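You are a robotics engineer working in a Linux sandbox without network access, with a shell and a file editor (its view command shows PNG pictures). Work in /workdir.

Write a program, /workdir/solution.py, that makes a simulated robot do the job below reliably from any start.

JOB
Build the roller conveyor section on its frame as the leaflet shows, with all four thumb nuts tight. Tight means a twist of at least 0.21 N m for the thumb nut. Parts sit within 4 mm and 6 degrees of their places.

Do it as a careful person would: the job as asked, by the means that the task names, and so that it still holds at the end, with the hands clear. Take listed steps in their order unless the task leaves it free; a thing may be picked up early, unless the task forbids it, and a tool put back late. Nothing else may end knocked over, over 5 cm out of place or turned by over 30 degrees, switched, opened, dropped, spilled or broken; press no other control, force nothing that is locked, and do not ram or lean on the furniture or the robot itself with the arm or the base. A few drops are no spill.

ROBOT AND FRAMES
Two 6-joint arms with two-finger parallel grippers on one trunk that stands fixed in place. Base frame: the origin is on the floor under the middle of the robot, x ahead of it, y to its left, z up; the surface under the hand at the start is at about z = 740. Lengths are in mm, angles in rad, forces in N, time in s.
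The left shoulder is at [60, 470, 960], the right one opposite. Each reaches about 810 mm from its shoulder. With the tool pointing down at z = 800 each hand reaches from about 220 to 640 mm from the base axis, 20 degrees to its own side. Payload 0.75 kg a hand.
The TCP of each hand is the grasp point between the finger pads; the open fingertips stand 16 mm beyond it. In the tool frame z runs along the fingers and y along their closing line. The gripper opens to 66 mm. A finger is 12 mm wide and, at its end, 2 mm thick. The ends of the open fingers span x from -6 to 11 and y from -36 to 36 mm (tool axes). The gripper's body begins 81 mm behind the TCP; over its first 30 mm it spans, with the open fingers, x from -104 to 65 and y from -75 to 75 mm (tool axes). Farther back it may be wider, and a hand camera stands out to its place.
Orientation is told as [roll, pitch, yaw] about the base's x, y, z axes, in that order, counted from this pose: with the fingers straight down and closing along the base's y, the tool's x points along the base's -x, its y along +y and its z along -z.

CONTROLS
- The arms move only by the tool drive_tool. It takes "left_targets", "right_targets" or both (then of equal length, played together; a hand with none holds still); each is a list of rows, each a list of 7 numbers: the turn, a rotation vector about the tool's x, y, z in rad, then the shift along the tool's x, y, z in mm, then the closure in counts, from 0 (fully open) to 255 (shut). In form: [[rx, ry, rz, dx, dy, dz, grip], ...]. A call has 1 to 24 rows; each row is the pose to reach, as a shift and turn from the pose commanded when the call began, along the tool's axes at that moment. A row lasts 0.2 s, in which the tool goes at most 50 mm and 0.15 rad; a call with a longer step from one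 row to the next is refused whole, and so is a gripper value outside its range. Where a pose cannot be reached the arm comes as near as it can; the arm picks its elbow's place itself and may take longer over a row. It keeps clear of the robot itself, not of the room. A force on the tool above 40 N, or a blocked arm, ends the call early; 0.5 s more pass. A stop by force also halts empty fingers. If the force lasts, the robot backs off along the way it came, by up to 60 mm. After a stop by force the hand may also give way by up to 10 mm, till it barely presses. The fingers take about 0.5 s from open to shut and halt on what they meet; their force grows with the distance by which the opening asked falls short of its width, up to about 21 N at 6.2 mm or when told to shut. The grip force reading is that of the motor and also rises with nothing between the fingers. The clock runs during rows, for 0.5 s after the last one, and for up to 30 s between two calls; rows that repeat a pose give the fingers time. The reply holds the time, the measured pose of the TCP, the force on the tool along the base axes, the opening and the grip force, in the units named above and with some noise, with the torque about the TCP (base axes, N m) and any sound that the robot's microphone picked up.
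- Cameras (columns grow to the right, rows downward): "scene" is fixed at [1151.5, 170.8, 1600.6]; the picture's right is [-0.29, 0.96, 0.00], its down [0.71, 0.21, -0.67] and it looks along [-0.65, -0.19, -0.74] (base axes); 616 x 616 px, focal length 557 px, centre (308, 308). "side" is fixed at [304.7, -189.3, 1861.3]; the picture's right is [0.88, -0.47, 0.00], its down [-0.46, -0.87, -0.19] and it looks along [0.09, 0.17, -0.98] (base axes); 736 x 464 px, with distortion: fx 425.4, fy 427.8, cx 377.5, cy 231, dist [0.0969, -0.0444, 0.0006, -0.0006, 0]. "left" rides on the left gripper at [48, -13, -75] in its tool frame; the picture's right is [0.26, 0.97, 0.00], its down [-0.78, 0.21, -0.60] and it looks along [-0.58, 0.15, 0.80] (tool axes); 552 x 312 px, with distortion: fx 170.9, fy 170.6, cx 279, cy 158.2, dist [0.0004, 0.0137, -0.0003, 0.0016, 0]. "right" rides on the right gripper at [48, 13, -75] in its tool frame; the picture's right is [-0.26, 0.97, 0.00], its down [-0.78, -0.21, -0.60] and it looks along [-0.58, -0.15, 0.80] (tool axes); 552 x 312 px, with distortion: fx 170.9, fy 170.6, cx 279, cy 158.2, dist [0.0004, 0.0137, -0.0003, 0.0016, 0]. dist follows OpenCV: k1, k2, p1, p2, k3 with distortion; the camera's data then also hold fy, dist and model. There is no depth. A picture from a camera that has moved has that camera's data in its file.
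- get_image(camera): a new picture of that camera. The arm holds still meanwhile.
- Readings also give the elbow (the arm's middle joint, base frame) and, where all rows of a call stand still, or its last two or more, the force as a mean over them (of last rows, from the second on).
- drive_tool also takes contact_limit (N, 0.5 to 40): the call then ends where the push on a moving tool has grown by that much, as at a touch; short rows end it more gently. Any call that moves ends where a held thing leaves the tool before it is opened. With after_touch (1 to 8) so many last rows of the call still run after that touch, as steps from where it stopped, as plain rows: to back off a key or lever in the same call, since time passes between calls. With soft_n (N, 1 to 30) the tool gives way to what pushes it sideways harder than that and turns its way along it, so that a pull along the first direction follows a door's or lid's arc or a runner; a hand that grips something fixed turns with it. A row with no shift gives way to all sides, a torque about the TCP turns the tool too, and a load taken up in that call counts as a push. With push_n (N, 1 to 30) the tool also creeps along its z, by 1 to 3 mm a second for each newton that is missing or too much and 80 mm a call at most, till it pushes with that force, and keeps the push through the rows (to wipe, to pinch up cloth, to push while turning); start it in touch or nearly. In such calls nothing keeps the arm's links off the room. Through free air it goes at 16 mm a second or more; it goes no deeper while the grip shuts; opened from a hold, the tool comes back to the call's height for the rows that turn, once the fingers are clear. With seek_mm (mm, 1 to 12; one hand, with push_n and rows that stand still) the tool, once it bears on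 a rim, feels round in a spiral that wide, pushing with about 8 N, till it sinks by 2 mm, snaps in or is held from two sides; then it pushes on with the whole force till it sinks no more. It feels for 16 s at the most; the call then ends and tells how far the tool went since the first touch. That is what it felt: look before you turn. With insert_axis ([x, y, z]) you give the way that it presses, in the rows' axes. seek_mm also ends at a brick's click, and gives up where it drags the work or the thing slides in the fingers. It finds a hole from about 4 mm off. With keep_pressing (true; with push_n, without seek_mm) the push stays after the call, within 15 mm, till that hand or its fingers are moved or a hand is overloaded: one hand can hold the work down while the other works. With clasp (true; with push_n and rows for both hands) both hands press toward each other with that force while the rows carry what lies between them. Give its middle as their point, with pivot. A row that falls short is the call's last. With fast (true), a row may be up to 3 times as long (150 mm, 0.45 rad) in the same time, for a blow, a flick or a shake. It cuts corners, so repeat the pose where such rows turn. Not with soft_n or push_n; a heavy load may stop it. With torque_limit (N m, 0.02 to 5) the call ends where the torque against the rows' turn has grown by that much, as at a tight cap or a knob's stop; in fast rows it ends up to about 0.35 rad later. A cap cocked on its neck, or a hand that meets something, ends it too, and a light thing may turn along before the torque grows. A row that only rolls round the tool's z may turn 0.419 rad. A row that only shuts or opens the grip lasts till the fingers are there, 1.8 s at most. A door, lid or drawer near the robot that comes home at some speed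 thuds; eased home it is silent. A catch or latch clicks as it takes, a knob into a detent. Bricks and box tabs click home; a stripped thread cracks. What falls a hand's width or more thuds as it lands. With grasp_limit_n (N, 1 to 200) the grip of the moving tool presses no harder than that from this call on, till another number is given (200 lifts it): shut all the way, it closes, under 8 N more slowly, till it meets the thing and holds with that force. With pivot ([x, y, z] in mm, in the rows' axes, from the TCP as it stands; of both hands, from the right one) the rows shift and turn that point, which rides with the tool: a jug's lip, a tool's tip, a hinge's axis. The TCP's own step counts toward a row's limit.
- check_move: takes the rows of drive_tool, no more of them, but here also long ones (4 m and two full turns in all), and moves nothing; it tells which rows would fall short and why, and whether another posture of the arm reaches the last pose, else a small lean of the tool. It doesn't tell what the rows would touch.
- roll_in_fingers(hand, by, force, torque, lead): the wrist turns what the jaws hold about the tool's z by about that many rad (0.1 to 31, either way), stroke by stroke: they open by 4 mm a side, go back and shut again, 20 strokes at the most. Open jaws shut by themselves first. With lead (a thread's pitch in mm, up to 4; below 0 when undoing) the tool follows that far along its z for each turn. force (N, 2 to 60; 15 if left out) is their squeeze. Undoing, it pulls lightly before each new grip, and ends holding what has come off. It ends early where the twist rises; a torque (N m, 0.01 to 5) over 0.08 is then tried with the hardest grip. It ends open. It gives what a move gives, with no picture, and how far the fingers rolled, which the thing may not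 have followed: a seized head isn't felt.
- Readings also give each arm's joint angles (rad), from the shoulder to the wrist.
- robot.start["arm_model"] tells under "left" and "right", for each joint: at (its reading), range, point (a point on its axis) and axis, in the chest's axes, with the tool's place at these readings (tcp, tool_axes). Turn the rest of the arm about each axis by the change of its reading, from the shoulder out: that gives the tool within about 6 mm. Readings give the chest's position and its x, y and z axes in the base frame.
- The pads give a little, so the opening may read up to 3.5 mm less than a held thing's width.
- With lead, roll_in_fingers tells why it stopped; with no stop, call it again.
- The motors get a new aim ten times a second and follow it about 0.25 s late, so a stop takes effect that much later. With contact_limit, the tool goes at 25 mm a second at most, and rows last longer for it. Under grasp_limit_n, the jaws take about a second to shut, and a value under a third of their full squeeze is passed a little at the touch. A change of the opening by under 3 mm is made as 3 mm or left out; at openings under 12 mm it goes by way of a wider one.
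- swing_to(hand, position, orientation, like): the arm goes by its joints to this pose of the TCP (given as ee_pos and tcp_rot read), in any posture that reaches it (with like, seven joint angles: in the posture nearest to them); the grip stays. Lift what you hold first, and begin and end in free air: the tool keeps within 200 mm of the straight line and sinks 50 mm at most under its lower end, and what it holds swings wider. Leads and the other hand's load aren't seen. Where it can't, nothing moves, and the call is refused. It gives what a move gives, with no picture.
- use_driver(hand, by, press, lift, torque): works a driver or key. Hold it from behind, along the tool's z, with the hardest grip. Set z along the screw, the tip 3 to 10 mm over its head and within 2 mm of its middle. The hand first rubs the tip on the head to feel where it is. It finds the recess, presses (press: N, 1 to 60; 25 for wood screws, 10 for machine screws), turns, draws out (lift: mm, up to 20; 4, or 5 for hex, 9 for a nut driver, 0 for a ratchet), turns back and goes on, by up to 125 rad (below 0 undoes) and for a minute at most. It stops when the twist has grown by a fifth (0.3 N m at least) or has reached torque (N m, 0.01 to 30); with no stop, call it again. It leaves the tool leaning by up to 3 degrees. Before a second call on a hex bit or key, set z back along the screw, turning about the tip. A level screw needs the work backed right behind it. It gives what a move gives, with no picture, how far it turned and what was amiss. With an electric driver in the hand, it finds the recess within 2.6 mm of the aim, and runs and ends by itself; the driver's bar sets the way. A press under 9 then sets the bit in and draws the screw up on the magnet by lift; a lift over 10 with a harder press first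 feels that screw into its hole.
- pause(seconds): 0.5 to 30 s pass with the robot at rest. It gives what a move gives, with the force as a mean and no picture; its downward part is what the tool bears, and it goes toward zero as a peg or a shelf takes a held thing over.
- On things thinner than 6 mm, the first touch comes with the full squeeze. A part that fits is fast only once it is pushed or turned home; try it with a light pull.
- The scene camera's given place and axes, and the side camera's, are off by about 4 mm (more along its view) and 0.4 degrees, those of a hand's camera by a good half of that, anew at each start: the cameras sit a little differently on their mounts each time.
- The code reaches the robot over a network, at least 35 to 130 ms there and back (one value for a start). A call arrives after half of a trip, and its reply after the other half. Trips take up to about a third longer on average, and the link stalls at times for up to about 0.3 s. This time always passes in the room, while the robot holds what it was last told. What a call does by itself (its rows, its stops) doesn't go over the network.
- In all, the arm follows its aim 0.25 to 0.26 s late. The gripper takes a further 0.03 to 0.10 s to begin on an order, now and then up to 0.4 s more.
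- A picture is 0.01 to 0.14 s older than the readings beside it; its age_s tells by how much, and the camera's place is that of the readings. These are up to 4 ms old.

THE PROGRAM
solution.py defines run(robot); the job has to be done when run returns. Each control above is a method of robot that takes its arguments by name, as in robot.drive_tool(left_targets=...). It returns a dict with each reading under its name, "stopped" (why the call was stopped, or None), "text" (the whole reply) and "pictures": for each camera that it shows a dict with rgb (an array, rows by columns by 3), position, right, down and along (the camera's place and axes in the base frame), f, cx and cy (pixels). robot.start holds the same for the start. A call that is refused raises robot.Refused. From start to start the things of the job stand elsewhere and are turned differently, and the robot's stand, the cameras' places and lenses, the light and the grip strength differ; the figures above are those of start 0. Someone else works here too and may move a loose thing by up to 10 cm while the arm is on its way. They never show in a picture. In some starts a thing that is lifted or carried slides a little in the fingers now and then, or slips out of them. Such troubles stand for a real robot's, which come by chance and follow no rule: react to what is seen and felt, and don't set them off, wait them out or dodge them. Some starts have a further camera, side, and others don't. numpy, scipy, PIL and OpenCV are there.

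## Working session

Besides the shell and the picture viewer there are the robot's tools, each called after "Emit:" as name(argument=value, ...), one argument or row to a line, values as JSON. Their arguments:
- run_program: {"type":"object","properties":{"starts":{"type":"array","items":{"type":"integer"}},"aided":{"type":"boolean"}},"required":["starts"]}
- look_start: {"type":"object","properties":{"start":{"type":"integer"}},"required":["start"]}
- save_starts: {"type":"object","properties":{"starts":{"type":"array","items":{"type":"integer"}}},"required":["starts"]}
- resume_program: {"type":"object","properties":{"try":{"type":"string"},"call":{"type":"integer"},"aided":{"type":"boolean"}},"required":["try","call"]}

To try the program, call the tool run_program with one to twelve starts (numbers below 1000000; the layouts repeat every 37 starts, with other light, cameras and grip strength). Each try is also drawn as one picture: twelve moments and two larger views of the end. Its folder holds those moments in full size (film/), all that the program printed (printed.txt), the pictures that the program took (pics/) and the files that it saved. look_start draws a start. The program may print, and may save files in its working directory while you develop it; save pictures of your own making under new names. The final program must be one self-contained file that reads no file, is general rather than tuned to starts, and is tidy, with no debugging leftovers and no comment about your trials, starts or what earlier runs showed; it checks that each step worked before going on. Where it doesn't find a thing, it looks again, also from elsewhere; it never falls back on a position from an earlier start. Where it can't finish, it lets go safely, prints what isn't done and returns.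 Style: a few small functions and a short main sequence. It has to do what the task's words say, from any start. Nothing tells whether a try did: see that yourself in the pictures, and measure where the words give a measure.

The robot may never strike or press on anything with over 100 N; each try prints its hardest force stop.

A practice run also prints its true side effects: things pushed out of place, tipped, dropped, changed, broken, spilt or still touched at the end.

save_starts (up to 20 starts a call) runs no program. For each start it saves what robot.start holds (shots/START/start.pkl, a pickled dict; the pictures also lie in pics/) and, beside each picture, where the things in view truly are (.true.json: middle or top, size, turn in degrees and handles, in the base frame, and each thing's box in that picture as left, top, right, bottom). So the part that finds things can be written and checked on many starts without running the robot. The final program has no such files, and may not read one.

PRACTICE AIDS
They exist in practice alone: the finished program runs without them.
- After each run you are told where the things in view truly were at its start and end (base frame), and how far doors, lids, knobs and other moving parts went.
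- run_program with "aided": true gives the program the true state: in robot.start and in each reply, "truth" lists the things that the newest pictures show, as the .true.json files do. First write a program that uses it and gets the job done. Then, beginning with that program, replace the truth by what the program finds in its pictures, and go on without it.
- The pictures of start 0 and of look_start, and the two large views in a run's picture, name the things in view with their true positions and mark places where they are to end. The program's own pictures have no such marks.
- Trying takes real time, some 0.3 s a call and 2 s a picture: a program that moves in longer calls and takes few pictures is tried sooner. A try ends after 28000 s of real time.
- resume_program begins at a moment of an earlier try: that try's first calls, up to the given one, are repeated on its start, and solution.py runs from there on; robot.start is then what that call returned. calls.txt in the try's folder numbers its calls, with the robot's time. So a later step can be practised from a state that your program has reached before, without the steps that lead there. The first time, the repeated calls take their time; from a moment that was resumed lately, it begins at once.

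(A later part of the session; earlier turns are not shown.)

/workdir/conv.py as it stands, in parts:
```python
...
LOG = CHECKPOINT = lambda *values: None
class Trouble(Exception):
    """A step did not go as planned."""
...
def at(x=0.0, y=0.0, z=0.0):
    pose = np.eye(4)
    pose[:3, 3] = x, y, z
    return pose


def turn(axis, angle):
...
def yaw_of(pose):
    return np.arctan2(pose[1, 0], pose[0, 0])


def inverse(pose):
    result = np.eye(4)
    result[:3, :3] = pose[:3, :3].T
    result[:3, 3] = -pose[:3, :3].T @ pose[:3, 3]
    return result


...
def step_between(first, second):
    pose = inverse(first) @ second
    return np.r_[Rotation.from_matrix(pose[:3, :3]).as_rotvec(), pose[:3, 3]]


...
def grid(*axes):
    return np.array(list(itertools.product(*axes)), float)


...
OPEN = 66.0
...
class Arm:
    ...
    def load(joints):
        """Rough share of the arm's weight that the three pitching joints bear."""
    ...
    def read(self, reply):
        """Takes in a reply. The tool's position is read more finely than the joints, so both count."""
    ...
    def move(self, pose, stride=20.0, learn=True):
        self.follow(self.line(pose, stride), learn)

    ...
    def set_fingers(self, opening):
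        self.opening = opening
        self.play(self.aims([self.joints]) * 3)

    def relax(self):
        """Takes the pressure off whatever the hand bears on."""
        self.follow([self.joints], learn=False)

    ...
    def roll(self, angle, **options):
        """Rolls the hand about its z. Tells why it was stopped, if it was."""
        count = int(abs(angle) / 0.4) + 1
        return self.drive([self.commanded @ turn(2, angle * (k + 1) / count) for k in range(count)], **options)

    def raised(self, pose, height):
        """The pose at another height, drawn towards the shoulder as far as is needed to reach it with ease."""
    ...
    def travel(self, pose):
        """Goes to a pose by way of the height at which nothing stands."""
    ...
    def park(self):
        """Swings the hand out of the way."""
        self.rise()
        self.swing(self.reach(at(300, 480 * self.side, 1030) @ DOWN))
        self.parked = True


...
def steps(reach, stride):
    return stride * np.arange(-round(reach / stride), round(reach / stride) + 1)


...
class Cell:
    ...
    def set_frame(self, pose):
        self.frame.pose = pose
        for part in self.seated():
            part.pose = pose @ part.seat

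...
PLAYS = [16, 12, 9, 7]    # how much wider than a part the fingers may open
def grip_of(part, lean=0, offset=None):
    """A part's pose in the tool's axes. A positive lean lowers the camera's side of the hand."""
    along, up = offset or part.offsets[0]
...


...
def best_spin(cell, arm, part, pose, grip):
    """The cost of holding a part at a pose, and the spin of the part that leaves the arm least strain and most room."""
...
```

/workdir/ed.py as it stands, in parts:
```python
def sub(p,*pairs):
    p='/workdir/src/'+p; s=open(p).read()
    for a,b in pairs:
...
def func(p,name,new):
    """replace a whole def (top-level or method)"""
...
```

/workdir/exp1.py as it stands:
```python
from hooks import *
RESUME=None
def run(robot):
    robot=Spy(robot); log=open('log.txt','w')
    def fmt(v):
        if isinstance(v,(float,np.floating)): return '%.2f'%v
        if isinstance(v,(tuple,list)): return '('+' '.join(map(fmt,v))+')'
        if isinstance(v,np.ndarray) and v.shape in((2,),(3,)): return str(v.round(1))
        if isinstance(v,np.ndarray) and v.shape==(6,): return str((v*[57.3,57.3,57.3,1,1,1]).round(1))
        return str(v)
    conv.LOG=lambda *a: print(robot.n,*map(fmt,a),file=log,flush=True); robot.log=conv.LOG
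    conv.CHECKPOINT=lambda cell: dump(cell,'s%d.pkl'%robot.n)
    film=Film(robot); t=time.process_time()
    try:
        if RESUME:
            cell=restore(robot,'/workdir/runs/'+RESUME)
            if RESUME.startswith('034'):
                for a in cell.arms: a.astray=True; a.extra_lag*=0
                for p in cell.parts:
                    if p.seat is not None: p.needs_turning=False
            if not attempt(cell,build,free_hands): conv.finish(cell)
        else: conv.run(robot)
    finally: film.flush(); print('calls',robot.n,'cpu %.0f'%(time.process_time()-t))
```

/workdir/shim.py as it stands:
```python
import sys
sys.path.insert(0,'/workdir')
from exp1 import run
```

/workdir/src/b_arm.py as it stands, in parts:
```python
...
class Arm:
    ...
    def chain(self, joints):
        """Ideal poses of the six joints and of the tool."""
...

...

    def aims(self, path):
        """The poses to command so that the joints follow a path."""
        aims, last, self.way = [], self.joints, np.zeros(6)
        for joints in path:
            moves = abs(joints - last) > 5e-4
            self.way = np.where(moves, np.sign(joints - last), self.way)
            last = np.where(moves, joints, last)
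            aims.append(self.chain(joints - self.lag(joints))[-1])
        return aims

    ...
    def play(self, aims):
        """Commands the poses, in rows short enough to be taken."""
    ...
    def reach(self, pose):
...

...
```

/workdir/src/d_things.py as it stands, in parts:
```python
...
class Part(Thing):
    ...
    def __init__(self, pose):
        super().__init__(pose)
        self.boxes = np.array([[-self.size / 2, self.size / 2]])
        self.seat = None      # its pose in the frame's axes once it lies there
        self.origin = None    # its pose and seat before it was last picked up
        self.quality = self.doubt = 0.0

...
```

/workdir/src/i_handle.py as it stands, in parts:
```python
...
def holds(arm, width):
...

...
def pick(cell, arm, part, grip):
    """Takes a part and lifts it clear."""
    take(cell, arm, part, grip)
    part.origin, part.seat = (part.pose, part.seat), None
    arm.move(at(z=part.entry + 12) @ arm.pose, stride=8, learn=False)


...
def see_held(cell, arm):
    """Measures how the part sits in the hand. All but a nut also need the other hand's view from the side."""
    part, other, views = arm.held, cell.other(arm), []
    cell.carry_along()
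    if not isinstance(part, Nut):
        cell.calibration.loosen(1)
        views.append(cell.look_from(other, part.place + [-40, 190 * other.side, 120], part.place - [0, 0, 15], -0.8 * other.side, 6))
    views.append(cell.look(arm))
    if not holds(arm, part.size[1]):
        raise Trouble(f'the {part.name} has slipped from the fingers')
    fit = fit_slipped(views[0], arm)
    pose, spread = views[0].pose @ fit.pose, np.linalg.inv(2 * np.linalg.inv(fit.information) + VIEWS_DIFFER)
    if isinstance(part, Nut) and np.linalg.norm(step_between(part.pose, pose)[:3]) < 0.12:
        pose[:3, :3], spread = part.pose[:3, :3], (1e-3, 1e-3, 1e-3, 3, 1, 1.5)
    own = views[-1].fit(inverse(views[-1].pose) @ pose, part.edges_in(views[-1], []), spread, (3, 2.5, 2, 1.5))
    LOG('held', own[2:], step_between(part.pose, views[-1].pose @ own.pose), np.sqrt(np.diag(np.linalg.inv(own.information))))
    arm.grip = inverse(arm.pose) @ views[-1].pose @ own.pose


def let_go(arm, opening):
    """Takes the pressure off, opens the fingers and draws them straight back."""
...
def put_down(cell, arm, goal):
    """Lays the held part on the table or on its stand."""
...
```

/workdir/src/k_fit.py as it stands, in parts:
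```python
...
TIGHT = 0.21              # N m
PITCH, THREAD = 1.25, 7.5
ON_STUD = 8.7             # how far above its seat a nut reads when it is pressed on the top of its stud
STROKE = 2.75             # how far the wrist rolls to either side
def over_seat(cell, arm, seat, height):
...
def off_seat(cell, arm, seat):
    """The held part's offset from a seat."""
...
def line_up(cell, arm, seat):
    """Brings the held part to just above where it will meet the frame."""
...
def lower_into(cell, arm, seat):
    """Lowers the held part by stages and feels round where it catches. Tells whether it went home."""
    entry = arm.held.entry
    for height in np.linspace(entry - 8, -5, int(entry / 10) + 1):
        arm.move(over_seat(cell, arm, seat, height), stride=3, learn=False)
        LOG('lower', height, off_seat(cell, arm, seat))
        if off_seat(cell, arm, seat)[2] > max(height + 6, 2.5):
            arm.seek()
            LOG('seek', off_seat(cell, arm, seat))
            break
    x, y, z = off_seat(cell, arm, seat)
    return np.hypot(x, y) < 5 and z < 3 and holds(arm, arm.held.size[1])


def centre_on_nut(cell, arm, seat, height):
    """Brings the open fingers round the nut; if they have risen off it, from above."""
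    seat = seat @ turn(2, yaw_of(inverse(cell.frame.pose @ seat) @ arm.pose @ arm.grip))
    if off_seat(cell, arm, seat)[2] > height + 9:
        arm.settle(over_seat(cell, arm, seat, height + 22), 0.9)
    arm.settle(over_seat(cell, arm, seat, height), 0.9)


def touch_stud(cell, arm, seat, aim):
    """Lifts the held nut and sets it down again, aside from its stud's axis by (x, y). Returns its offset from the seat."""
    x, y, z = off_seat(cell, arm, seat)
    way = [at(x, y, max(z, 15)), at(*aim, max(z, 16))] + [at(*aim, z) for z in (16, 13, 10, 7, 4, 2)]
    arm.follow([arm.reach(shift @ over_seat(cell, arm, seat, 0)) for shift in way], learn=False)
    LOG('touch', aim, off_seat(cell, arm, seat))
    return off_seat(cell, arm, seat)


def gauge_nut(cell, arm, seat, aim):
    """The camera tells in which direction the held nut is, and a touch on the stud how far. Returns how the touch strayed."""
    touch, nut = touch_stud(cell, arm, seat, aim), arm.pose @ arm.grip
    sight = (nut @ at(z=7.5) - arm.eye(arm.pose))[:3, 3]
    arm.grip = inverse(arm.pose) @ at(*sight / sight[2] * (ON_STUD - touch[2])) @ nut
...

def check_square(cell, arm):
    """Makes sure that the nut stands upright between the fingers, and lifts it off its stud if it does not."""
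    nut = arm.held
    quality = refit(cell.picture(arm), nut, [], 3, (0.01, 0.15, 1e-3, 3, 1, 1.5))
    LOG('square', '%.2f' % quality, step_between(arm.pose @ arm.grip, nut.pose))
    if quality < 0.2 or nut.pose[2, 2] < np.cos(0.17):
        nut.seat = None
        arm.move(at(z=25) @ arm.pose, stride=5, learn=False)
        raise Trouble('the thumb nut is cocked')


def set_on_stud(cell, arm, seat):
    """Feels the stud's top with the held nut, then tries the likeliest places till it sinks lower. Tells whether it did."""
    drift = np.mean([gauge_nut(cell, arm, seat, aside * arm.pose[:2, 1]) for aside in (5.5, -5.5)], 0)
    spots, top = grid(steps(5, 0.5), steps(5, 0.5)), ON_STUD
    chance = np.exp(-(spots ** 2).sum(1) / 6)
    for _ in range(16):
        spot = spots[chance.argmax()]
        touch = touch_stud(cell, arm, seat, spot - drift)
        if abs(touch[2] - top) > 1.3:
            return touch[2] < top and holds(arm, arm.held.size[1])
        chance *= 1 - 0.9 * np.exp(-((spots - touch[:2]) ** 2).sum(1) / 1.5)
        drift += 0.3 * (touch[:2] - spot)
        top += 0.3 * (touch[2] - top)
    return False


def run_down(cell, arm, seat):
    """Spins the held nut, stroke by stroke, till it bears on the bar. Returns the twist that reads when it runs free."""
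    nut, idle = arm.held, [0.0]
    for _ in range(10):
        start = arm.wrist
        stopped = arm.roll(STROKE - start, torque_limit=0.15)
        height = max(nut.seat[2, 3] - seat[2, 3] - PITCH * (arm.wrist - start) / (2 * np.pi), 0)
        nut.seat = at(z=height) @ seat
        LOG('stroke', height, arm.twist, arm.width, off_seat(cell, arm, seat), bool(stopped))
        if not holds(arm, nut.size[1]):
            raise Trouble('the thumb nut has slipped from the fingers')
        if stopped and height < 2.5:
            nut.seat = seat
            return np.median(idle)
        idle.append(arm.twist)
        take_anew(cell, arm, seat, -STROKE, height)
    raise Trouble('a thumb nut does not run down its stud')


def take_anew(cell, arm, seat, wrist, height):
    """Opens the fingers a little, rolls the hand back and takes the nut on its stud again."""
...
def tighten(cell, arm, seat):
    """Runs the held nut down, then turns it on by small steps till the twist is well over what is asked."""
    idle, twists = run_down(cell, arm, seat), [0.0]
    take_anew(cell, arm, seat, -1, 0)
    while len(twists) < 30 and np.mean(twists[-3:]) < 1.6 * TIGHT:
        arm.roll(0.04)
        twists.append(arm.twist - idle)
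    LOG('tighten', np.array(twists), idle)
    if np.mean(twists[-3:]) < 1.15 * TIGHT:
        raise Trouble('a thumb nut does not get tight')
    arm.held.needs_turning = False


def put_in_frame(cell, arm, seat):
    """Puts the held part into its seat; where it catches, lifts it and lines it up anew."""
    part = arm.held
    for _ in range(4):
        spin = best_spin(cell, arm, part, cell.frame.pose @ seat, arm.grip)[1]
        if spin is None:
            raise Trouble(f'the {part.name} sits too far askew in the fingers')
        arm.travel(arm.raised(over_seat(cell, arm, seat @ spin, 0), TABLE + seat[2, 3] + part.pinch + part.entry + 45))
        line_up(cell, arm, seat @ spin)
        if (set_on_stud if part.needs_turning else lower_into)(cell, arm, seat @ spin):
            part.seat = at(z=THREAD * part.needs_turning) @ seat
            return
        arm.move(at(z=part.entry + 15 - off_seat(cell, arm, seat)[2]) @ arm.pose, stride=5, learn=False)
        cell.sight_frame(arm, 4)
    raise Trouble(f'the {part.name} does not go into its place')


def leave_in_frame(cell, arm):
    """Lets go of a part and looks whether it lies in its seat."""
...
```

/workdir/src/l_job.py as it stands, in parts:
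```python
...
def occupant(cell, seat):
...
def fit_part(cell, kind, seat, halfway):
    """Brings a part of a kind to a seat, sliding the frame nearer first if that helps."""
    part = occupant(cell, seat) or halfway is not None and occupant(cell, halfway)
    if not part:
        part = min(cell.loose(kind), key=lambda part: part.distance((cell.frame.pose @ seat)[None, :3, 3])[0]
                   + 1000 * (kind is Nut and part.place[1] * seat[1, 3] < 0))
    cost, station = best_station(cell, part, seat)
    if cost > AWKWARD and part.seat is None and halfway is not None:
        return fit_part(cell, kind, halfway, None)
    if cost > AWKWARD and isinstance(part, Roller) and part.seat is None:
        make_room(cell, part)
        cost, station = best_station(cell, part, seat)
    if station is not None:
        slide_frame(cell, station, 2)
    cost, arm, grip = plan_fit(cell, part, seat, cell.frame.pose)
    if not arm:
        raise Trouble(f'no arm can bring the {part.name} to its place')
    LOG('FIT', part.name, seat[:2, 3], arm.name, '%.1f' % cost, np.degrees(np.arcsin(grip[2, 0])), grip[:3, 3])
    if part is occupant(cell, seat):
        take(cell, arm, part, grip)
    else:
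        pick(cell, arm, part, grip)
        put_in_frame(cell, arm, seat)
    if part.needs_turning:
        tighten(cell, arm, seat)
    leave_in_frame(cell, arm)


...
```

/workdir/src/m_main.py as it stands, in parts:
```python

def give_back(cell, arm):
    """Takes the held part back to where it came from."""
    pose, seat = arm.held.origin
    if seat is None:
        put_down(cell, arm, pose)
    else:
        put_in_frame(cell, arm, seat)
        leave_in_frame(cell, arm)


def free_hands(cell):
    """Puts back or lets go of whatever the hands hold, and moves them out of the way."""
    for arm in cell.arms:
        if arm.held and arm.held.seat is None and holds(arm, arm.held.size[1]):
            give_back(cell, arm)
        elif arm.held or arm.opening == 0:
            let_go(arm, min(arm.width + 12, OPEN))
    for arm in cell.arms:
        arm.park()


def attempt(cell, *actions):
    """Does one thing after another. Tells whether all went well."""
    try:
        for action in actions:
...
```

```bash
cd /workdir; python3 - <<'EOF'
from ed import *
func('k_fit.py','check_square','''def check_grip(arm, within):
    if np.linalg.norm(step_between(grip_of(arm.held), arm.grip) * [40, 40, 0, 1, 1, 0.6]) > within:
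        raise Trouble('the thumb nut has slid too far in the fingers')


def catches_thread(cell, arm, seat):
    """Turns the pressed nut by a stroke. If that does not draw the hand down, turns it off again. Tells whether it did."""
    arm.roll(-STROKE - arm.wrist)
    before = off_seat(cell, arm, seat)
    arm.roll(2 * STROKE)
    LOG('catch', before, off_seat(cell, arm, seat))
    if before[2] - off_seat(cell, arm, seat)[2] > PITCH / 2:
        return True
    arm.roll(-2 * STROKE)
    return False
''')
func('k_fit.py','set_on_stud','''def set_on_stud(cell, arm, seat):
    """Feels the stud's top with the held nut, tries the likeliest places till it sinks, and starts it. Tells whether it did."""
    check_grip(arm, 8)
    drift = np.mean([gauge_nut(cell, arm, seat, aside * arm.pose[:2, 1]) for aside in (5.5, -5.5)], 0)
    LOG('gauged', step_between(grip_of(arm.held), arm.grip), arm.pose[:2, 0], drift)
    check_grip(arm, 4)
    spots, top = grid(steps(5, 0.5), steps(5, 0.5)), ON_STUD
    chance = np.exp(-(spots ** 2).sum(1) / 6)
    for _ in range(16):
        spot = spots[chance.argmax()]
        touch = touch_stud(cell, arm, seat, spot - drift)
        if abs(touch[2] - top) > 1.3:
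            return touch[2] < top and catches_thread(cell, arm, seat)
        chance *= 1 - 0.9 * np.exp(-((spots - touch[:2]) ** 2).sum(1) / 1.5)
        drift += 0.3 * (touch[:2] - spot)
        top += 0.3 * (touch[2] - top)
    return False
''')
func('k_fit.py','run_down','''def run_down(cell, arm, seat):
    """Spins the started nut, stroke by stroke, till it bears on the bar. Returns the twist that reads when it runs free."""
    nut, idle = arm.held, [0.0]
    for _ in range(12):
        take_anew(cell, arm, seat, -STROKE)
        stopped = arm.roll(2 * STROKE, torque_limit=0.15)
        height = max(nut.seat[2, 3] - seat[2, 3] - PITCH * (arm.wrist + STROKE) / (2 * np.pi), 0)
        nut.seat = at(z=height) @ seat
        LOG('stroke', height, arm.twist, arm.width, off_seat(cell, arm, seat), bool(stopped))
        if stopped and 'torque' not in stopped or not holds(arm, nut.size[1]):
            raise Trouble('the hand was disturbed as it turned a thumb nut')
        if stopped and height < 2.5:
            nut.seat = seat
            return np.median(idle)
        idle.append(arm.twist)
    raise Trouble('a thumb nut does not run down its stud')
''')
func('k_fit.py','take_anew','''def take_anew(cell, arm, seat, wrist):
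    """Opens the fingers, rolls the hand back and takes the nut again. Where the stud has drawn the hand tells where the frame is."""
    nut = arm.held
    arm.grip = grip_of(nut)
    cell.set_frame(at(*0.6 * off_seat(cell, arm, seat)[:2]) @ cell.frame.pose)
    arm.relax()
    arm.set_fingers(nut.size[1] + 12)
    arm.roll(wrist - arm.wrist)
    centre_on_nut(cell, arm, seat, nut.seat[2, 3] - seat[2, 3])
    arm.set_fingers(0)
''')
sub('k_fit.py',("take_anew(cell, arm, seat, -1, 0)","take_anew(cell, arm, seat, -1)"),
 ("PITCH, THREAD = 1.25, 7.5\n","PITCH = 1.25\nSTARTED = 6.4             # how far above its seat a nut is after its first stroke\n"),
 ("at(z=THREAD * part.needs_turning) @ seat","at(z=STARTED * part.needs_turning) @ seat"),
 ("    part = arm.held\n    for _ in range(4):\n        spin = best_spin(cell, arm, part, cell.frame.pose @ seat, arm.grip)[1]","    part = arm.held\n    part.bound_for = at(z=ON_STUD * part.needs_turning) @ seat\n    for _ in range(4):\n        spin = best_spin(cell, arm, part, cell.frame.pose @ seat, arm.grip)[1]"))
sub('d_things.py',("        self.origin = None    # its pose and seat before it was last picked up\n","        self.origin = None    # its pose and seat and the tool's pose when it was last picked up\n        self.bound_for = None      # the seat that it might fall into from the hand\n"))
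sub('i_handle.py',("part.origin, part.seat = (part.pose, part.seat), None","part.origin, part.seat, part.bound_for = (part.pose, part.seat, arm.pose), None, None"))
sub('l_job.py',("    if part is occupant(cell, seat):\n","    if part is occupant(cell, seat) and part.seat[2, 3] < seat[2, 3] + STARTED + 1:\n"))
func('m_main.py','give_back','''def give_back(cell, arm):
    """Takes the held part back to where it came from."""
    pose, seat, _ = arm.held.origin
    if seat is None:
        put_down(cell, arm, pose)
    else:
        put_in_frame(cell, arm, seat)
        leave_in_frame(cell, arm)


def lower_back(arm):
    """For a part that sits too badly to be placed: the hand returns to where it took it and lowers it gently."""
    _, arm.held.seat, tool = arm.held.origin
    arm.travel(arm.raised(tool, tool[2, 3] + 50))
    arm.move(tool, stride=5, learn=False)
    let_go(arm, arm.held.size[1] + PLAYS[1])
''')
func('m_main.py','free_hands','''def free_hands(cell):
    """Puts back or lets go of whatever the hands hold, and moves them out of the way."""
    for arm in cell.arms:
        part = arm.held
        if part and part.seat is None:
            if not holds(arm, part.size[1]):
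                part.seat = part.bound_for
            elif not attempt(cell, lambda _: give_back(cell, arm)) and arm.held:
                lower_back(arm)
        if arm.held or arm.opening == 0:
            let_go(arm, min(arm.width + 12, OPEN))
    for arm in cell.arms:
        arm.park()
''')
sub('m_main.py',("== 4:","== 5:"))
s=open('/workdir/exp1.py').read()
a=s.index("            if RESUME.startswith('034')"); b=s.index("            if not attempt")
s=s[:a]+"            for p in cell.parts: p.__dict__.setdefault('bound_for',None)\n"+s[b:]
s=s.replace("RESUME=None","RESUME='040_start44/s717.pkl'")
open('/workdir/exp1.py','w').write(s)
EOF
./build.sh; cp shim.py solution.py; python3 -c "import conv"
```

```text
(no output)
```

Emit:
resume_program(
  try="040_start44",
  call=717,
  aided=true,
)

```text
start 44: the program ran to its end; ended at 1705 s after 291 calls; force stops 3, the hardest at 42 N; side effects: lane frame is still touched; picture: runs/045_start44/film.png
truly, at the start (base frame, mm): steel roller middle [393.0, 295.0, 761.0], turned 0.0 degrees; steel roller middle [501.0, 295.0, 761.0], turned 180.0 degrees; steel roller middle [549.0, 295.0, 761.0], turned 0.0 degrees; brake roller middle [445.0, 295.0, 761.0], turned 0.0 degrees; steel roller middle [653.0, 295.0, 761.0], turned 0.0 degrees; brake roller middle [601.0, 295.0, 761.0], turned 0.0 degrees; end stop middle [570.0, -365.0, 789.0], turned -90.0 degrees; guide bar middle [561.0, -214.0, 748.0], turned 2.0 degrees; guide bar middle [498.0, -303.0, 748.0], turned 2.0 degrees; thumb nut middle [403.0, -142.0, 748.0], turned 174.0 degrees; thumb nut middle [340.0, 151.0, 748.0], turned -41.0 degrees; thumb nut middle [405.0, 64.0, 748.0], turned 120.0 degrees; thumb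 nut middle [357.0, -23.0, 748.0], turned -174.0 degrees; conveyor frame middle [550.0, 0.0, 777.0], turned -90.0 degrees
truly, at the end (base frame, mm): steel roller middle [371.0, -18.0, 778.0], turned 86.0 degrees; steel roller middle [371.0, 32.0, 778.0], turned -85.0 degrees; steel roller middle [371.0, -118.0, 778.0], turned 85.0 degrees; brake roller middle [371.0, -168.0, 778.0], turned 85.0 degrees; steel roller middle [371.0, 82.0, 778.0], turned -85.0 degrees; brake roller middle [369.0, -68.0, 778.0], turned 85.0 degrees; end stop middle [370.0, -205.0, 789.0], turned -90.0 degrees; guide bar middle [280.0, -53.0, 793.0], turned -90.0 degrees; guide bar middle [458.0, -52.0, 796.0], turned -90.0 degrees; thumb nut middle [279.0, -163.0, 809.0], turned -152.0 degrees; thumb nut middle [279.0, 57.0, 816.0], turned -137.0 degrees; thumb nut middle [445.0, 529.0, 748.0], turned 151.0 degrees; thumb nut middle [457.0, -163.0, 813.0], turned -161.0 degrees; conveyor frame middle [369.0, -53.0, 775.0], turned -90.0 degrees
Setback: the thumb nut has slipped from the fingers
Setback: the left arm was stopped: stopped in row 5 (left hand): the arm was blocked; the commanded pose is now the measured one
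Setback: the left arm was stopped: stopped in row 4 (left hand): the held thing left the tool; the commanded pose is now the measured one
Setback: the left arm was stopped: stopped in row 5 (left hand): the force on the tool passed its limit at 40 N (the readings are from after the stop); the commanded pose is now the measured one
Setback: the left arm was stopped: stopped in row 4 (left hand): the arm was blocked; the commanded pose is now the measured one
Setback: the left arm was stopped: stopped in row 5 (left hand): the force on the tool passed its limit at 40 N (the readings are from after the stop); the commanded pose is now the measured one
Setback: the thumb nut has been moved
Setback: the thumb nut has been moved
Setback: the arms were stopped: stopped in row 7 (right hand): the force on the tool passed its limit at 42 N (the readings are from after the stop); the commanded pose is now the measured one
Not done: thumb nut to the stud at -89, +110; thumb nut to the stud at +89, +110
calls 1008 cpu 33
```

```bash
cd /workdir/runs/045_start44; grep -v seated log.txt | cut -c1-150 | head -90
```

```text
717 FIT thumb nut [-89. 110.] left 2.2 0.00 [ 0.   0.  11.5]
721 sight thumb nut 0.90 [ 0.   0.   0.  -0.1 -1.2 -0. ]
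727 still thumb nut 0.62 [ 0.   0.   0.   0.  -0.2 -0.1]
736 slip? (0.54 34) (0.60 38) [-0.   1.3 -0.   0.4 -0.1 -0.6] [-0.1 -1.3 -0.   2.7  0.9 -3.9]
736 held (0.52 33) [ 0.   0.   0.   0.6 -0.1 -0.9] [0.1 0.1 0.1 0.5 0.2 0.7]
741 line [ 0.3 -0.2 17.1] 1.29
742 touch [5.5 0.1] [8.5 0.4 7.8]
743 touch [-5.5 -0. ] [-6.2 -1.8  8.8]
743 gauged [ 0.   0.   0.   0.6 -0.2  1.5] [-0.  1.] [ 1.2 -0.7]
744 touch [-1.2  0.7] [2.5 1.3 8.7]
745 touch [-1.9  0.3] [-2.9 -1.   8.6]
746 touch [-1.   0.6] [2.  1.5 8.7]
747 touch [-1.6  0.2] [-2.  -1.   8.3]
748 touch [-1.   0.5] [1.8 0.9 8.8]
749 touch [-1.6  0.2] [-2.2 -1.6  8.4]
750 touch [-0.9  0.7] [2.3 0.8 8.6]
751 touch [-1.6  0.5] [-2.6 -1.2  8.8]
752 touch [-0.8  0.8] [2.4 1.3 8.6]
753 touch [-1.5  0.4] [-2.9 -1.2  8.5]
754 touch [-0.7  0.8] [2.2 0.9 8.5]
755 touch [-1.3  0.6] [-1.9 -1.2  8.7]
756 touch [-0.8  0.9] [2.4 1.4 8.6]
757 touch [-1.5  0.5] [-2.3 -0.5  8.7]
758 touch [-0.8  0.6] [1.9 1.4 8.7]
759 touch [-1.4  0.2] [-2.4 -0.3  8.5]
767 slip? (0.60 37) (0.58 36) [ 0.   3.3 -0.   0.1  0.1 -0.6] [-0.   0.2  0.  -0.1 -0.   0.1]
767 held (0.55 34) [-0.   0.   0.   0.8  0.1 -0.8] [0.1 0.1 0.1 0.4 0.2 0.7]
773 line [ 0.2 -0.1 18.2] 1.30
774 touch [5.5 0.1] [ 6.1 -0.6  7.8]
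775 touch [-5.5 -0.1] [-5.  -1.5  8.7]
775 gauged [-0.   0.   0.   0.8 -0.2  1.6] [-0.  1.] [ 0.5 -1. ]
776 touch [-0.5  1. ] [1.6 1.  8.7]
777 touch [-1.5  0.7] [-0.7  0.7  8.6]
778 touch [-1.  -0.5] [-0.3 -1.6  6.2]
779 TRUTH end stop [ 382. -245.  791.] -90.00 0
779 TRUTH guide bar [294. -93. 796.] -90.00 0
779 STOP drive_tool stopped in row 8 (left hand): the held thing left the tool; the commanded pose is now the 
780 catch [-18.2 -13.7   5.1] [-20.1 -14.3   5.2]
790 TROUBLE the thumb nut has slipped from the fingers
829 FIT thumb nut [-89. 110.] left 2.1 0.00 [ 0.   0.  11.5]
833 sight thumb nut 0.81 [ 0.   0.   0.  -0.   0.2 -0. ]
836 still thumb nut 0.65 [ 0.   0.   0.  -0.3  0.6 -0.1]
839 TRUTH steel roller [380. -55. 781.] 93.00 91
839 TRUTH steel roller [382.  -4. 781.] -93.00 91
839 TRUTH steel roller [ 380. -155.  781.] 93.00 91
839 TRUTH brake roller [ 381. -205.  781.] 93.00 91
839 TRUTH steel roller [382.  46. 781.] -93.00 91
839 TRUTH brake roller [ 379. -104.  781.] 93.00 91
839 TRUTH end stop [ 381. -242.  792.] -90.00 1
839 TRUTH guide bar [292. -89. 798.] -90.00 1
839 TRUTH guide bar [469. -89. 796.] -90.00 1
839 TRUTH thumb nut [ 291. -199.  815.] -152.00 1
839 TRUTH thumb nut [ 469. -200.  812.] -162.00 1
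839 TRUTH conveyor frame [380. -89. 778.] -90.00 1
840 TRUTH steel roller [371. -48. 790.] 116.00 97
840 TRUTH steel roller [372.   3. 790.] -112.00 97
840 TRUTH steel roller [ 376. -148.  790.] 116.00 97
840 TRUTH brake roller [ 378. -198.  790.] 116.00 97
840 TRUTH steel roller [370.  53. 790.] -112.00 97
840 TRUTH brake roller [373. -97. 790.] 116.00 97
840 TRUTH end stop [ 380. -235.  801.] -88.00 7
840 TRUTH guide bar [287. -85. 817.] -88.00 7
840 TRUTH guide bar [463. -79. 795.] -88.00 7
840 TRUTH thumb nut [ 292. -195.  833.] -150.00 7
840 TRUTH thumb nut [ 468. -189.  812.] -159.00 7
840 TRUTH conveyor frame [372. -82. 787.] -88.00 7
840 STOP drive_tool stopped in row 5 (left hand): the arm was blocked; the commanded pose is now the measured 
840 TROUBLE the left arm was stopped: stopped in row 5 (left hand): the arm was blocked; the commanded pose is now the measured one
841 TRUTH steel roller [370. -43. 780.] 91.00 90
841 TRUTH steel roller [370.   7. 780.] -89.00 90
841 TRUTH steel roller [ 370. -143.  780.] 91.00 90
841 TRUTH brake roller [ 371. -193.  780.] 91.00 90
841 TRUTH steel roller [369.  57. 780.] -90.00 90
841 TRUTH brake roller [370. -93. 780.] 90.00 90
841 TRUTH end stop [ 369. -231.  791.] -90.00 0
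841 TRUTH guide bar [281. -79. 796.] -90.00 0
841 TRUTH guide bar [459. -77. 796.] -90.00 0
841 TRUTH thumb nut [ 281. -189.  812.] -152.00 0
841 TRUTH thumb nut [280.  31. 820.] -142.00 0
841 TRUTH thumb nut [ 459. -188.  812.] -161.00 0
841 TRUTH conveyor frame [370. -78. 777.] -90.00 0
841 STOP drive_tool stopped in row 4 (left hand): the held thing left the tool; the commanded pose is now the 
841 TROUBLE the left arm was stopped: stopped in row 4 (left hand): the held thing left the tool; the commanded pose is now the measured one
845 TRUTH thumb nut [ 458. -187.  816.] -161.00 1
884 FIT thumb nut [-89. 110.] left 2.0 0.00 [ 0.   0.  11.5]
888 sight thumb nut 0.82 [ 0.   0.   0.  -0.2  0.1 -0. ]
891 still thumb nut 0.64 [-0.  -0.  -0.  -0.3  0.4  0. ]
894 TRUTH steel roller [369. -41. 782.] 96.00 91
894 TRUTH steel roller [369.   9. 782.] -95.00 91
894 TRUTH steel roller [ 370. -141.  782.] 96.00 91
```

```bash
cd /workdir/runs/045_start44; awk '$1>=776 && $1<=792' forces.txt; cd /workdir; python3 - <<'EOF'
import pickle,conv,numpy as np
np.set_printoptions(precision=1,suppress=True)
for f in ('040_start44/s717','040_start44/s471','040_start46/s761','040_start45/s61'):
    c,n=pickle.load(open('runs/%s.pkl'%f,'rb'))
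    for a in c.arms: print(f,a.name,(a.extra_lag*1000).tolist().__repr__()[:0],a.extra_lag[0]*1000,a.extra_lag[1]*1000)
EOF
ls runs/045_start44/film | head -20
```

```text
776 drive l 9 p [291.  10. 829.] F [ 1. -4. 16.] M [ 0.3  0.3 -0. ] w 27.9 q [ 1.12  0.69  1.31 -0.04  1.12 -0.42]
777 drive l 9 p [289.  10. 829.] F [-3.  6. 12.] M [0.2 0.2 0. ] w 27.9 q [ 1.12  0.69  1.31 -0.04  1.12 -0.41]
778 drive l 9 p [289.   8. 826.] F [ 2. -2. 10.] M [0.3 0.3 0. ] w 27.9 q [ 1.12  0.7   1.31 -0.04  1.11 -0.41]
779 drive l 8 p [271.  -6. 825.] F [-1.  0.  1.] M [ 0.  -0.1 -0. ] w 0.0 q [ 1.16  0.7   1.3  -0.01  1.09  2.7 ]
780 drive l 14 p [269.  -6. 825.] F [-0.  1.  0.] M [0.2 0.1 0. ] w 0.0 q [ 1.16  0.7   1.3  -0.01  1.09 -2.79]
781 drive l 14 p [271.  -6. 825.] F [ 2. -6.  1.] M [0.2 0.1 0. ] w 0.0 q [ 1.16  0.7   1.3  -0.01  1.09  2.69]
782 drive l 5 p [272. -10. 860.] F [-1.  0. -5.] M [-0.2 -0.1  0. ] w 0.0 q [ 1.16  0.64  1.28 -0.01  1.13  2.69]
783 drive l 4 p [274. -11. 929.] F [ 0.  0. -5.] M [-0.2 -0.  -0. ] w 0.0 q [ 1.16  0.56  1.2  -0.02  1.27  2.7 ]
784 swing l 0 p [274. -11. 926.] F [-1.  0.  2.] M [-0. -0.  0.] w 0.0 q [ 1.16  0.56  1.2  -0.02  1.27  2.7 ]
785 drive l 22 p [245. -32. 963.] F [  4. -13.   0.] M [0.2 0.1 0.1] w 0.0 q [ 1.3   0.38  1.44 -0.28  0.95  1.31]
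787 drive l 20 p [290.  12. 918.] F [-8. 13. -2.] M [-0.2 -0.   0. ] w 0.0 q [ 1.12  0.58  1.2  -0.04  1.34 -0.43]
788 drive l 4 p [289.  11. 872.] F [ 1. -2.  4.] M [ 0.3  0.  -0.1] w 0.0 q [ 1.12  0.62  1.27 -0.04  1.22 -0.43]
789 drive l 4 p [291.  13. 854.] F [ 0. -0.  4.] M [0.2 0.  0. ] w 0.0 q [ 1.12  0.64  1.3  -0.04  1.17 -0.43]
791 drive l 2 p [291.  13. 854.] F [ 3. -4. -2.] M [0.1 0.1 0. ] w 0.0 q [ 1.12  0.64  1.3  -0.05  1.17 -0.42]
792 drive l 3 p [292.  13. 854.] F [ 2. -3. -1.] M [0.  0.1 0. ] w 12.1 q [ 1.12  0.64  1.3  -0.05  1.17 -0.42]
040_start44/s717 left  [0.7 0.2 6.4 0.7 0.3 3.4] [-1.1 -2.8  0.4 -1.1 -1.1 -3.4]
040_start44/s717 right  [1.  1.1 3.4 1.4 1.4 3. ] [ 0.3 -1.3 -0.9 -4.1 -2.8 -4.6]
040_start44/s471 left  [0.  2.  5.8 2.5 4.4 0.8] [-1.  -0.3 -0.9 -0.4 -3.3 -5.8]
040_start44/s471 right  [-0.1  2.5  3.6  0.1  0.4  0.8] [-0.9 -2.8  0.9 -1.  -2.3 -4.3]
040_start46/s761 left  [ 0.1 -1.5  2.9  3.5 -2.3 -2.4] [-0.5 -0.1  3.9  0.3 -1.4 -5.6]
040_start46/s761 right  [ 0.7  0.6  1.7 -0.6 -2.6  1.1] [-0.8 -0.4  1.3 -1.9  1.4 -5.9]
040_start45/s61 left  [-0.3  3.3  1.1  1.6  3.2 -2.4] [-0.1  2.6 -2.8  0.7  1.7 -1.6]
040_start45/s61 right  [ 1.  -1.9  1.2  0.1 -0.5  2.2] [-2.  -0.3  4.2 -0.5 -0.1 -0.8]
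00_1204s.png
01_1269s.png
02_1269s.png
03_1337s.png
04_1407s.png
05_1407s.png
06_1486s.png
07_1486s.png
08_1566s.png
09_1651s.png
10_1651s.png
11_1705s.png
```

```bash
cd /workdir; python3 - <<'EOF'
from ed import *
sub('b_arm.py',('''    def aims(self, path):
        """The poses to command so that the joints follow a path."""
        aims, last, self.way = [], self.joints, np.zeros(6)
''','''    def aims(self, path, start=None):
        """The poses to command so that the joints follow a path from where they are, or from a start."""
        aims, last, self.way = [], self.joints if start is None else start, np.zeros(6)
'''))
func('k_fit.py','touch_stud','''def touch_stud(cell, arm, seat, aim):
    """Lifts the held nut and sets it down aside from its stud's axis by (x, y). Returns its offset from the seat.

    The hand always comes in from the same side, so that the joints' friction leads it astray alike each time.
    """
    x, y, z = off_seat(cell, arm, seat)
    run_up, high = aim - 6 * arm.chain(arm.joints)[0][:2, 1], max(z, 16)
    way = [at(x, y, z), at(x, y, high), at(*run_up, high), at(*run_up, high), at(*(run_up + aim) / 2, high)]
    path = [arm.reach(shift @ over_seat(cell, arm, seat, 0)) for shift in way + [at(*aim, z) for z in (16, 13, 10, 7, 4, 2, 2)]]
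    arm.play(arm.aims(path[1:], path[0]))
    LOG('touch', aim, off_seat(cell, arm, seat))
    return off_seat(cell, arm, seat)
''')
func('k_fit.py','catches_thread','''def catches_thread(cell, arm, seat):
    """Turns the pressed nut by a stroke. Tells whether the thread drew the hand down."""
    before = off_seat(cell, arm, seat)
    if arm.roll(STROKE - arm.wrist):
        raise Trouble('the hand was disturbed as it started a thumb nut')
    LOG('catch', before, off_seat(cell, arm, seat))
    return before[2] - off_seat(cell, arm, seat)[2] > 0.4 * PITCH


def wind_back(cell, arm, seat):
    """Rolls the hand back, ready for a full stroke. Returns the seat, turned as the held nut now is."""
    arm.roll(-STROKE - arm.wrist)
    return turned_as_held(cell, arm, seat)
''')
sub('k_fit.py',('''    seat = seat @ turn(2, yaw_of(inverse(cell.frame.pose @ seat) @ arm.pose @ arm.grip))
    if off''','''    seat = turned_as_held(cell, arm, seat)
    if off'''),
('''def centre_on_nut(''','''def turned_as_held(cell, arm, seat):
    return seat @ turn(2, yaw_of(inverse(cell.frame.pose @ seat) @ arm.pose @ arm.grip))


def centre_on_nut('''),
('''        line_up(cell, arm, seat @ spin)
        if (set_on_stud if part.needs_turning else lower_into)(cell, arm, seat @ spin):
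''','''        if (set_on_stud if part.needs_turning else lower_into)(cell, arm, seat @ spin):
'''),
('''    entry = arm.held.entry
    for height''','''    entry = arm.held.entry
    line_up(cell, arm, seat)
    for height'''),
('''    check_grip(arm, 8)
''','''    arm.roll(-STROKE - arm.wrist)
    seat = turned_as_held(cell, arm, seat)
    line_up(cell, arm, seat)
    check_grip(arm, 8)
'''),
("at(z=ON_STUD * part.needs_turning)","at(z=STARTED * part.needs_turning)"))
func('k_fit.py','wind_back','')
sub('l_job.py',(" and part.seat[2, 3] < seat[2, 3] + STARTED + 1:",":"))
sub('k_fit.py',("            part.seat = at(z=STARTED * part.needs_turning) @ seat\n","            part.seat = part.bound_for\n"))
sub('d_things.py',("        self.bound_for = None      # the seat that it might fall into from the hand\n","        self.bound_for = None      # the seat that it is being put into\n"))
sub('i_handle.py',("    LOG('held', own[2:],","    LOG('held', views[-1].shows_frame, own[2:],"))
EOF
./build.sh; python3 -c "import conv"; sed -n '/^def turned_as/,/^def leave_in/p' src/k_fit.py
```

```text
def turned_as_held(cell, arm, seat):
    return seat @ turn(2, yaw_of(inverse(cell.frame.pose @ seat) @ arm.pose @ arm.grip))


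def centre_on_nut(cell, arm, seat, height):
    """Brings the open fingers round the nut; if they have risen off it, from above."""
    seat = turned_as_held(cell, arm, seat)
    if off_seat(cell, arm, seat)[2] > height + 9:
        arm.settle(over_seat(cell, arm, seat, height + 22), 0.9)
    arm.settle(over_seat(cell, arm, seat, height), 0.9)


def touch_stud(cell, arm, seat, aim):
    """Lifts the held nut and sets it down aside from its stud's axis by (x, y). Returns its offset from the seat.

    The hand always comes in from the same side, so that the joints' friction leads it astray alike each time.
    """
    x, y, z = off_seat(cell, arm, seat)
    run_up, high = aim - 6 * arm.chain(arm.joints)[0][:2, 1], max(z, 16)
    way = [at(x, y, z), at(x, y, high), at(*run_up, high), at(*run_up, high), at(*(run_up + aim) / 2, high)]
    path = [arm.reach(shift @ over_seat(cell, arm, seat, 0)) for shift in way + [at(*aim, z) for z in (16, 13, 10, 7, 4, 2, 2)]]
    arm.play(arm.aims(path[1:], path[0]))
    LOG('touch', aim, off_seat(cell, arm, seat))
    return off_seat(cell, arm, seat)


def gauge_nut(cell, arm, seat, aim):
    """The camera tells in which direction the held nut is, and a touch on the stud how far. Returns how the touch strayed."""
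    touch, nut = touch_stud(cell, arm, seat, aim), arm.pose @ arm.grip
    sight = (nut @ at(z=7.5) - arm.eye(arm.pose))[:3, 3]
    arm.grip = inverse(arm.pose) @ at(*sight / sight[2] * (ON_STUD - touch[2])) @ nut
    return touch[:2] - aim


def check_grip(arm, within):
    if np.linalg.norm(step_between(grip_of(arm.held), arm.grip) * [40, 40, 0, 1, 1, 0.6]) > within:
        raise Trouble('the thumb nut has slid too far in the fingers')


def catches_thread(cell, arm, seat):
    """Turns the pressed nut by a stroke. Tells whether the thread drew the hand down."""
    before = off_seat(cell, arm, seat)
    if arm.roll(STROKE - arm.wrist):
        raise Trouble('the hand was disturbed as it started a thumb nut')
    LOG('catch', before, off_seat(cell, arm, seat))
    return before[2] - off_seat(cell, arm, seat)[2] > 0.4 * PITCH


def set_on_stud(cell, arm, seat):
    """Feels the stud's top with the held nut, tries the likeliest places till it sinks, and starts it. Tells whether it did."""
    arm.roll(-STROKE - arm.wrist)
    seat = turned_as_held(cell, arm, seat)
    line_up(cell, arm, seat)
    check_grip(arm, 8)
    drift = np.mean([gauge_nut(cell, arm, seat, aside * arm.pose[:2, 1]) for aside in (5.5, -5.5)], 0)
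    LOG('gauged', step_between(grip_of(arm.held), arm.grip), arm.pose[:2, 0], drift)
    check_grip(arm, 4)
    spots, top = grid(steps(5, 0.5), steps(5, 0.5)), ON_STUD
    chance = np.exp(-(spots ** 2).sum(1) / 6)
    for _ in range(16):
        spot = spots[chance.argmax()]
        touch = touch_stud(cell, arm, seat, spot - drift)
        if abs(touch[2] - top) > 1.3:
            return touch[2] < top and catches_thread(cell, arm, seat)
        chance *= 1 - 0.9 * np.exp(-((spots - touch[:2]) ** 2).sum(1) / 1.5)
        drift += 0.3 * (touch[:2] - spot)
        top += 0.3 * (touch[2] - top)
    return False


def run_down(cell, arm, seat):
    """Spins the started nut, stroke by stroke, till it bears on the bar. Returns the twist that reads when it runs free."""
    nut, idle = arm.held, [0.0]
    for _ in range(12):
        take_anew(cell, arm, seat, -STROKE)
        stopped = arm.roll(2 * STROKE, torque_limit=0.15)
        height = max(nut.seat[2, 3] - seat[2, 3] - PITCH * (arm.wrist + STROKE) / (2 * np.pi), 0)
        nut.seat = at(z=height) @ seat
        LOG('stroke', height, arm.twist, arm.width, off_seat(cell, arm, seat), bool(stopped))
        if stopped and 'torque' not in stopped or not holds(arm, nut.size[1]):
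            raise Trouble('the hand was disturbed as it turned a thumb nut')
        if stopped and height < 2.5:
            nut.seat = seat
            return np.median(idle)
        idle.append(arm.twist)
    raise Trouble('a thumb nut does not run down its stud')


def take_anew(cell, arm, seat, wrist):
    """Opens the fingers, rolls the hand back and takes the nut again. Where the stud has drawn the hand tells where the frame is."""
    nut = arm.held
    arm.grip = grip_of(nut)
    cell.set_frame(at(*0.6 * off_seat(cell, arm, seat)[:2]) @ cell.frame.pose)
    arm.relax()
    arm.set_fingers(nut.size[1] + 12)
    arm.roll(wrist - arm.wrist)
    centre_on_nut(cell, arm, seat, nut.seat[2, 3] - seat[2, 3])
    arm.set_fingers(0)


def tighten(cell, arm, seat):
    """Runs the held nut down, then turns it on by small steps till the twist is well over what is asked."""
    idle, twists = run_down(cell, arm, seat), [0.0]
    take_anew(cell, arm, seat, -1)
    while len(twists) < 30 and np.mean(twists[-3:]) < 1.6 * TIGHT:
        arm.roll(0.04)
        twists.append(arm.twist - idle)
    LOG('tighten', np.array(twists), idle)
    if np.mean(twists[-3:]) < 1.15 * TIGHT:
        raise Trouble('a thumb nut does not get tight')
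    arm.held.needs_turning = False


def put_in_frame(cell, arm, seat):
    """Puts the held part into its seat; where it catches, lifts it and lines it up anew."""
    part = arm.held
    part.bound_for = at(z=STARTED * part.needs_turning) @ seat
    for _ in range(4):
        spin = best_spin(cell, arm, part, cell.frame.pose @ seat, arm.grip)[1]
        if spin is None:
            raise Trouble(f'the {part.name} sits too far askew in the fingers')
        arm.travel(arm.raised(over_seat(cell, arm, seat @ spin, 0), TABLE + seat[2, 3] + part.pinch + part.entry + 45))
        if (set_on_stud if part.needs_turning else lower_into)(cell, arm, seat @ spin):
            part.seat = part.bound_for
            return
        arm.move(at(z=part.entry + 15 - off_seat(cell, arm, seat)[2]) @ arm.pose, stride=5, learn=False)
        cell.sight_frame(arm, 4)
    raise Trouble(f'the {part.name} does not go into its place')


def leave_in_frame(cell, arm):
```

Emit:
resume_program(
  try="040_start44",
  call=717,
  aided=true,
)

```text
start 44: the program ran to its end; ended at 1584 s after 234 calls; force stops 0; side effects: none; picture: runs/046_start44/film.png
truly, at the start (base frame, mm): steel roller middle [393.0, 295.0, 761.0], turned 0.0 degrees; steel roller middle [501.0, 295.0, 761.0], turned 180.0 degrees; steel roller middle [549.0, 295.0, 761.0], turned 0.0 degrees; brake roller middle [445.0, 295.0, 761.0], turned 0.0 degrees; steel roller middle [653.0, 295.0, 761.0], turned 0.0 degrees; brake roller middle [601.0, 295.0, 761.0], turned 0.0 degrees; end stop middle [570.0, -365.0, 789.0], turned -90.0 degrees; guide bar middle [561.0, -214.0, 748.0], turned 2.0 degrees; guide bar middle [498.0, -303.0, 748.0], turned 2.0 degrees; thumb nut middle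 [403.0, -142.0, 748.0], turned 174.0 degrees; thumb nut middle [340.0, 151.0, 748.0], turned -41.0 degrees; thumb nut middle [405.0, 64.0, 748.0], turned 120.0 degrees; thumb nut middle [357.0, -23.0, 748.0], turned -174.0 degrees; conveyor frame middle [550.0, 0.0, 777.0], turned -90.0 degrees
truly, at the end (base frame, mm): steel roller middle [539.0, 34.0, 780.0], turned 90.0 degrees; steel roller middle [542.0, 85.0, 780.0], turned -90.0 degrees; steel roller middle [539.0, -66.0, 780.0], turned 90.0 degrees; brake roller middle [540.0, -116.0, 780.0], turned 90.0 degrees; steel roller middle [542.0, 135.0, 780.0], turned -90.0 degrees; brake roller middle [539.0, -15.0, 780.0], turned 90.0 degrees; end stop middle [539.0, -152.0, 791.0], turned -90.0 degrees; guide bar middle [451.0, 0.0, 796.0], turned -90.0 degrees; guide bar middle [629.0, 1.0, 796.0], turned -90.0 degrees; thumb nut middle [451.0, -110.0, 812.0], turned -152.0 degrees; thumb nut middle [451.0, 110.0, 812.0], turned 69.0 degrees; thumb nut middle [629.0, 110.0, 812.0], turned -122.0 degrees; thumb nut middle [629.0, -110.0, 812.0], turned -161.0 degrees
calls 951 cpu 8
```

```bash
cd /workdir/runs/046_start44; grep -v seated log.txt | cut -c1-150 | head -70
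```

```text
717 FIT thumb nut [-89. 110.] left 2.2 0.00 [ 0.   0.  11.5]
721 sight thumb nut 0.93 [-0.   0.   0.  -0.2 -1.1 -0. ]
724 still thumb nut 0.61 [-0.  -0.   0.  -0.  -0.4 -0.1]
735 slip? (0.53 33) (0.62 39) [-0.1 -0.8 -0.  -0.3  0.2  0.2] [ 0.1  1.   0.   1.5 -0.3 -1.3]
735 held False (0.53 33) [-0.  -0.  -0.  -0.6  0.2  0.7] [0.1 0.1 0.1 0.4 0.1 0.7]
738 line [ 0.1 -0.4 17.7] 1.29
739 touch [-5.5 -0.1] [-4.3 -2.2  9.4]
740 touch [5.5 0.1] [ 6.9 -0.7  8.8]
740 gauged [-0.  -0.  -0.  -0.1  0.3  0.6] [ 0. -1.] [ 1.3 -1.4]
741 touch [-1.3  1.4] [-0.4  0.8  6.2]
742 catch [-0.4  0.8  6.2] [-0.6  0.1  4.9]
748 stroke 5.31 0.01 28.20 [ 0.5 -0.4  6.5] False
753 stroke 4.21 -0.00 28.40 [ 0.7 -0.5  6.4] False
759 stroke 3.12 0.04 28.40 [ 0.4 -0.2  3.6] False
764 stroke 2.02 0.05 28.20 [ 0.5 -0.5  3.2] False
770 stroke 0.93 -0.00 28.60 [ 0.7 -0.1  1.6] False
775 STOP drive_tool stopped in row 14 (left hand): the torque grew by the amount asked; the commanded pose is 
775 stroke 0 -0.42 28.20 [-0.3  0.3  1.6] True
786 unsettled left [-0.4  0.3  0.   0.9  1.   3.8] [64.2 40.3 74.5 -0.   1.1  1. ] 0.01
790 tighten [0.   0.42 0.51 0.52] 0.00
818 slide [385.   0.] [0.  0.  0.4 2.9 2.9 0. ] (32.80 33.00)
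819 slide [385.   0.] [0.  0.  0.6 1.8 0.9 0. ] (32.80 33.00)
820 slide [385.   0.] [0.  0.  0.5 1.7 0.  0. ] (32.80 33.00)
821 slide [385.   0.] [ 0.   0.   0.4  1.6 -0.2  0. ] (32.80 33.00)
833 FIT thumb nut [ 89. 110.] left 2.4 0.00 [ 0.   0.  11.5]
836 sight thumb nut 0.89 [-0.   0.   0.   0.5 -0.8 -0. ]
839 still thumb nut 0.62 [-0.  -0.   0.  -0.3 -0.2 -0. ]
849 slip? (0.49 31) (0.57 36) [-0.  -0.9 -0.   1.1  0.1 -0.5] [-0.1  2.   0.   2.8  0.6 -4.1]
849 held False (0.48 30) [-0.  -0.  -0.   1.   0.1 -0.4] [0.1 0.1 0.1 0.6 0.2 0.8]
852 line [-0.4 -0.  17.4] 1.03
853 touch [-5.  -2.2] [-4.2 -2.1  8.7]
854 touch [5.  2.2] [5.8 2.4 8.7]
854 gauged [-0.  -0.  -0.   0.1  0.1 -0.8] [ 0.4 -0.9] [0.8 0.2]
855 TRUTH guide bar [475.   0. 796.] -91.00 0
855 touch [-0.8 -0.2] [-0.3  0.7  6.2]
856 catch [-0.3  0.7  6.2] [-1.   0.3  5. ]
861 stroke 5.31 0.03 27.90 [-1.3  0.6  5. ] False
866 stroke 4.21 0.06 28.80 [ 0.7 -0.1  5.6] False
871 stroke 3.12 0.01 28.20 [-0.3  0.6  5. ] False
876 stroke 2.03 0.06 28.80 [-0.5  0.3  4.3] False
882 stroke 0.93 -0.01 28.20 [-0.   0.3  2.1] False
887 STOP drive_tool stopped in row 14 (left hand): the torque grew by the amount asked; the commanded pose is 
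887 stroke 0 -0.50 28.20 [ 0.3 -0.1  1.6] True
898 unsettled left [-0.3  0.2  0.4  1.4  1.8  6.5] [42.2 47.6 59.8 -0.   1.2  1. ] 0.01
902 tighten [0.   0.46 0.54 0.56] 0.02
928 slide [547.4   0.8] [ 0.   0.   0.2  9.3 -0.2  0. ] (33.00 33.00)
```

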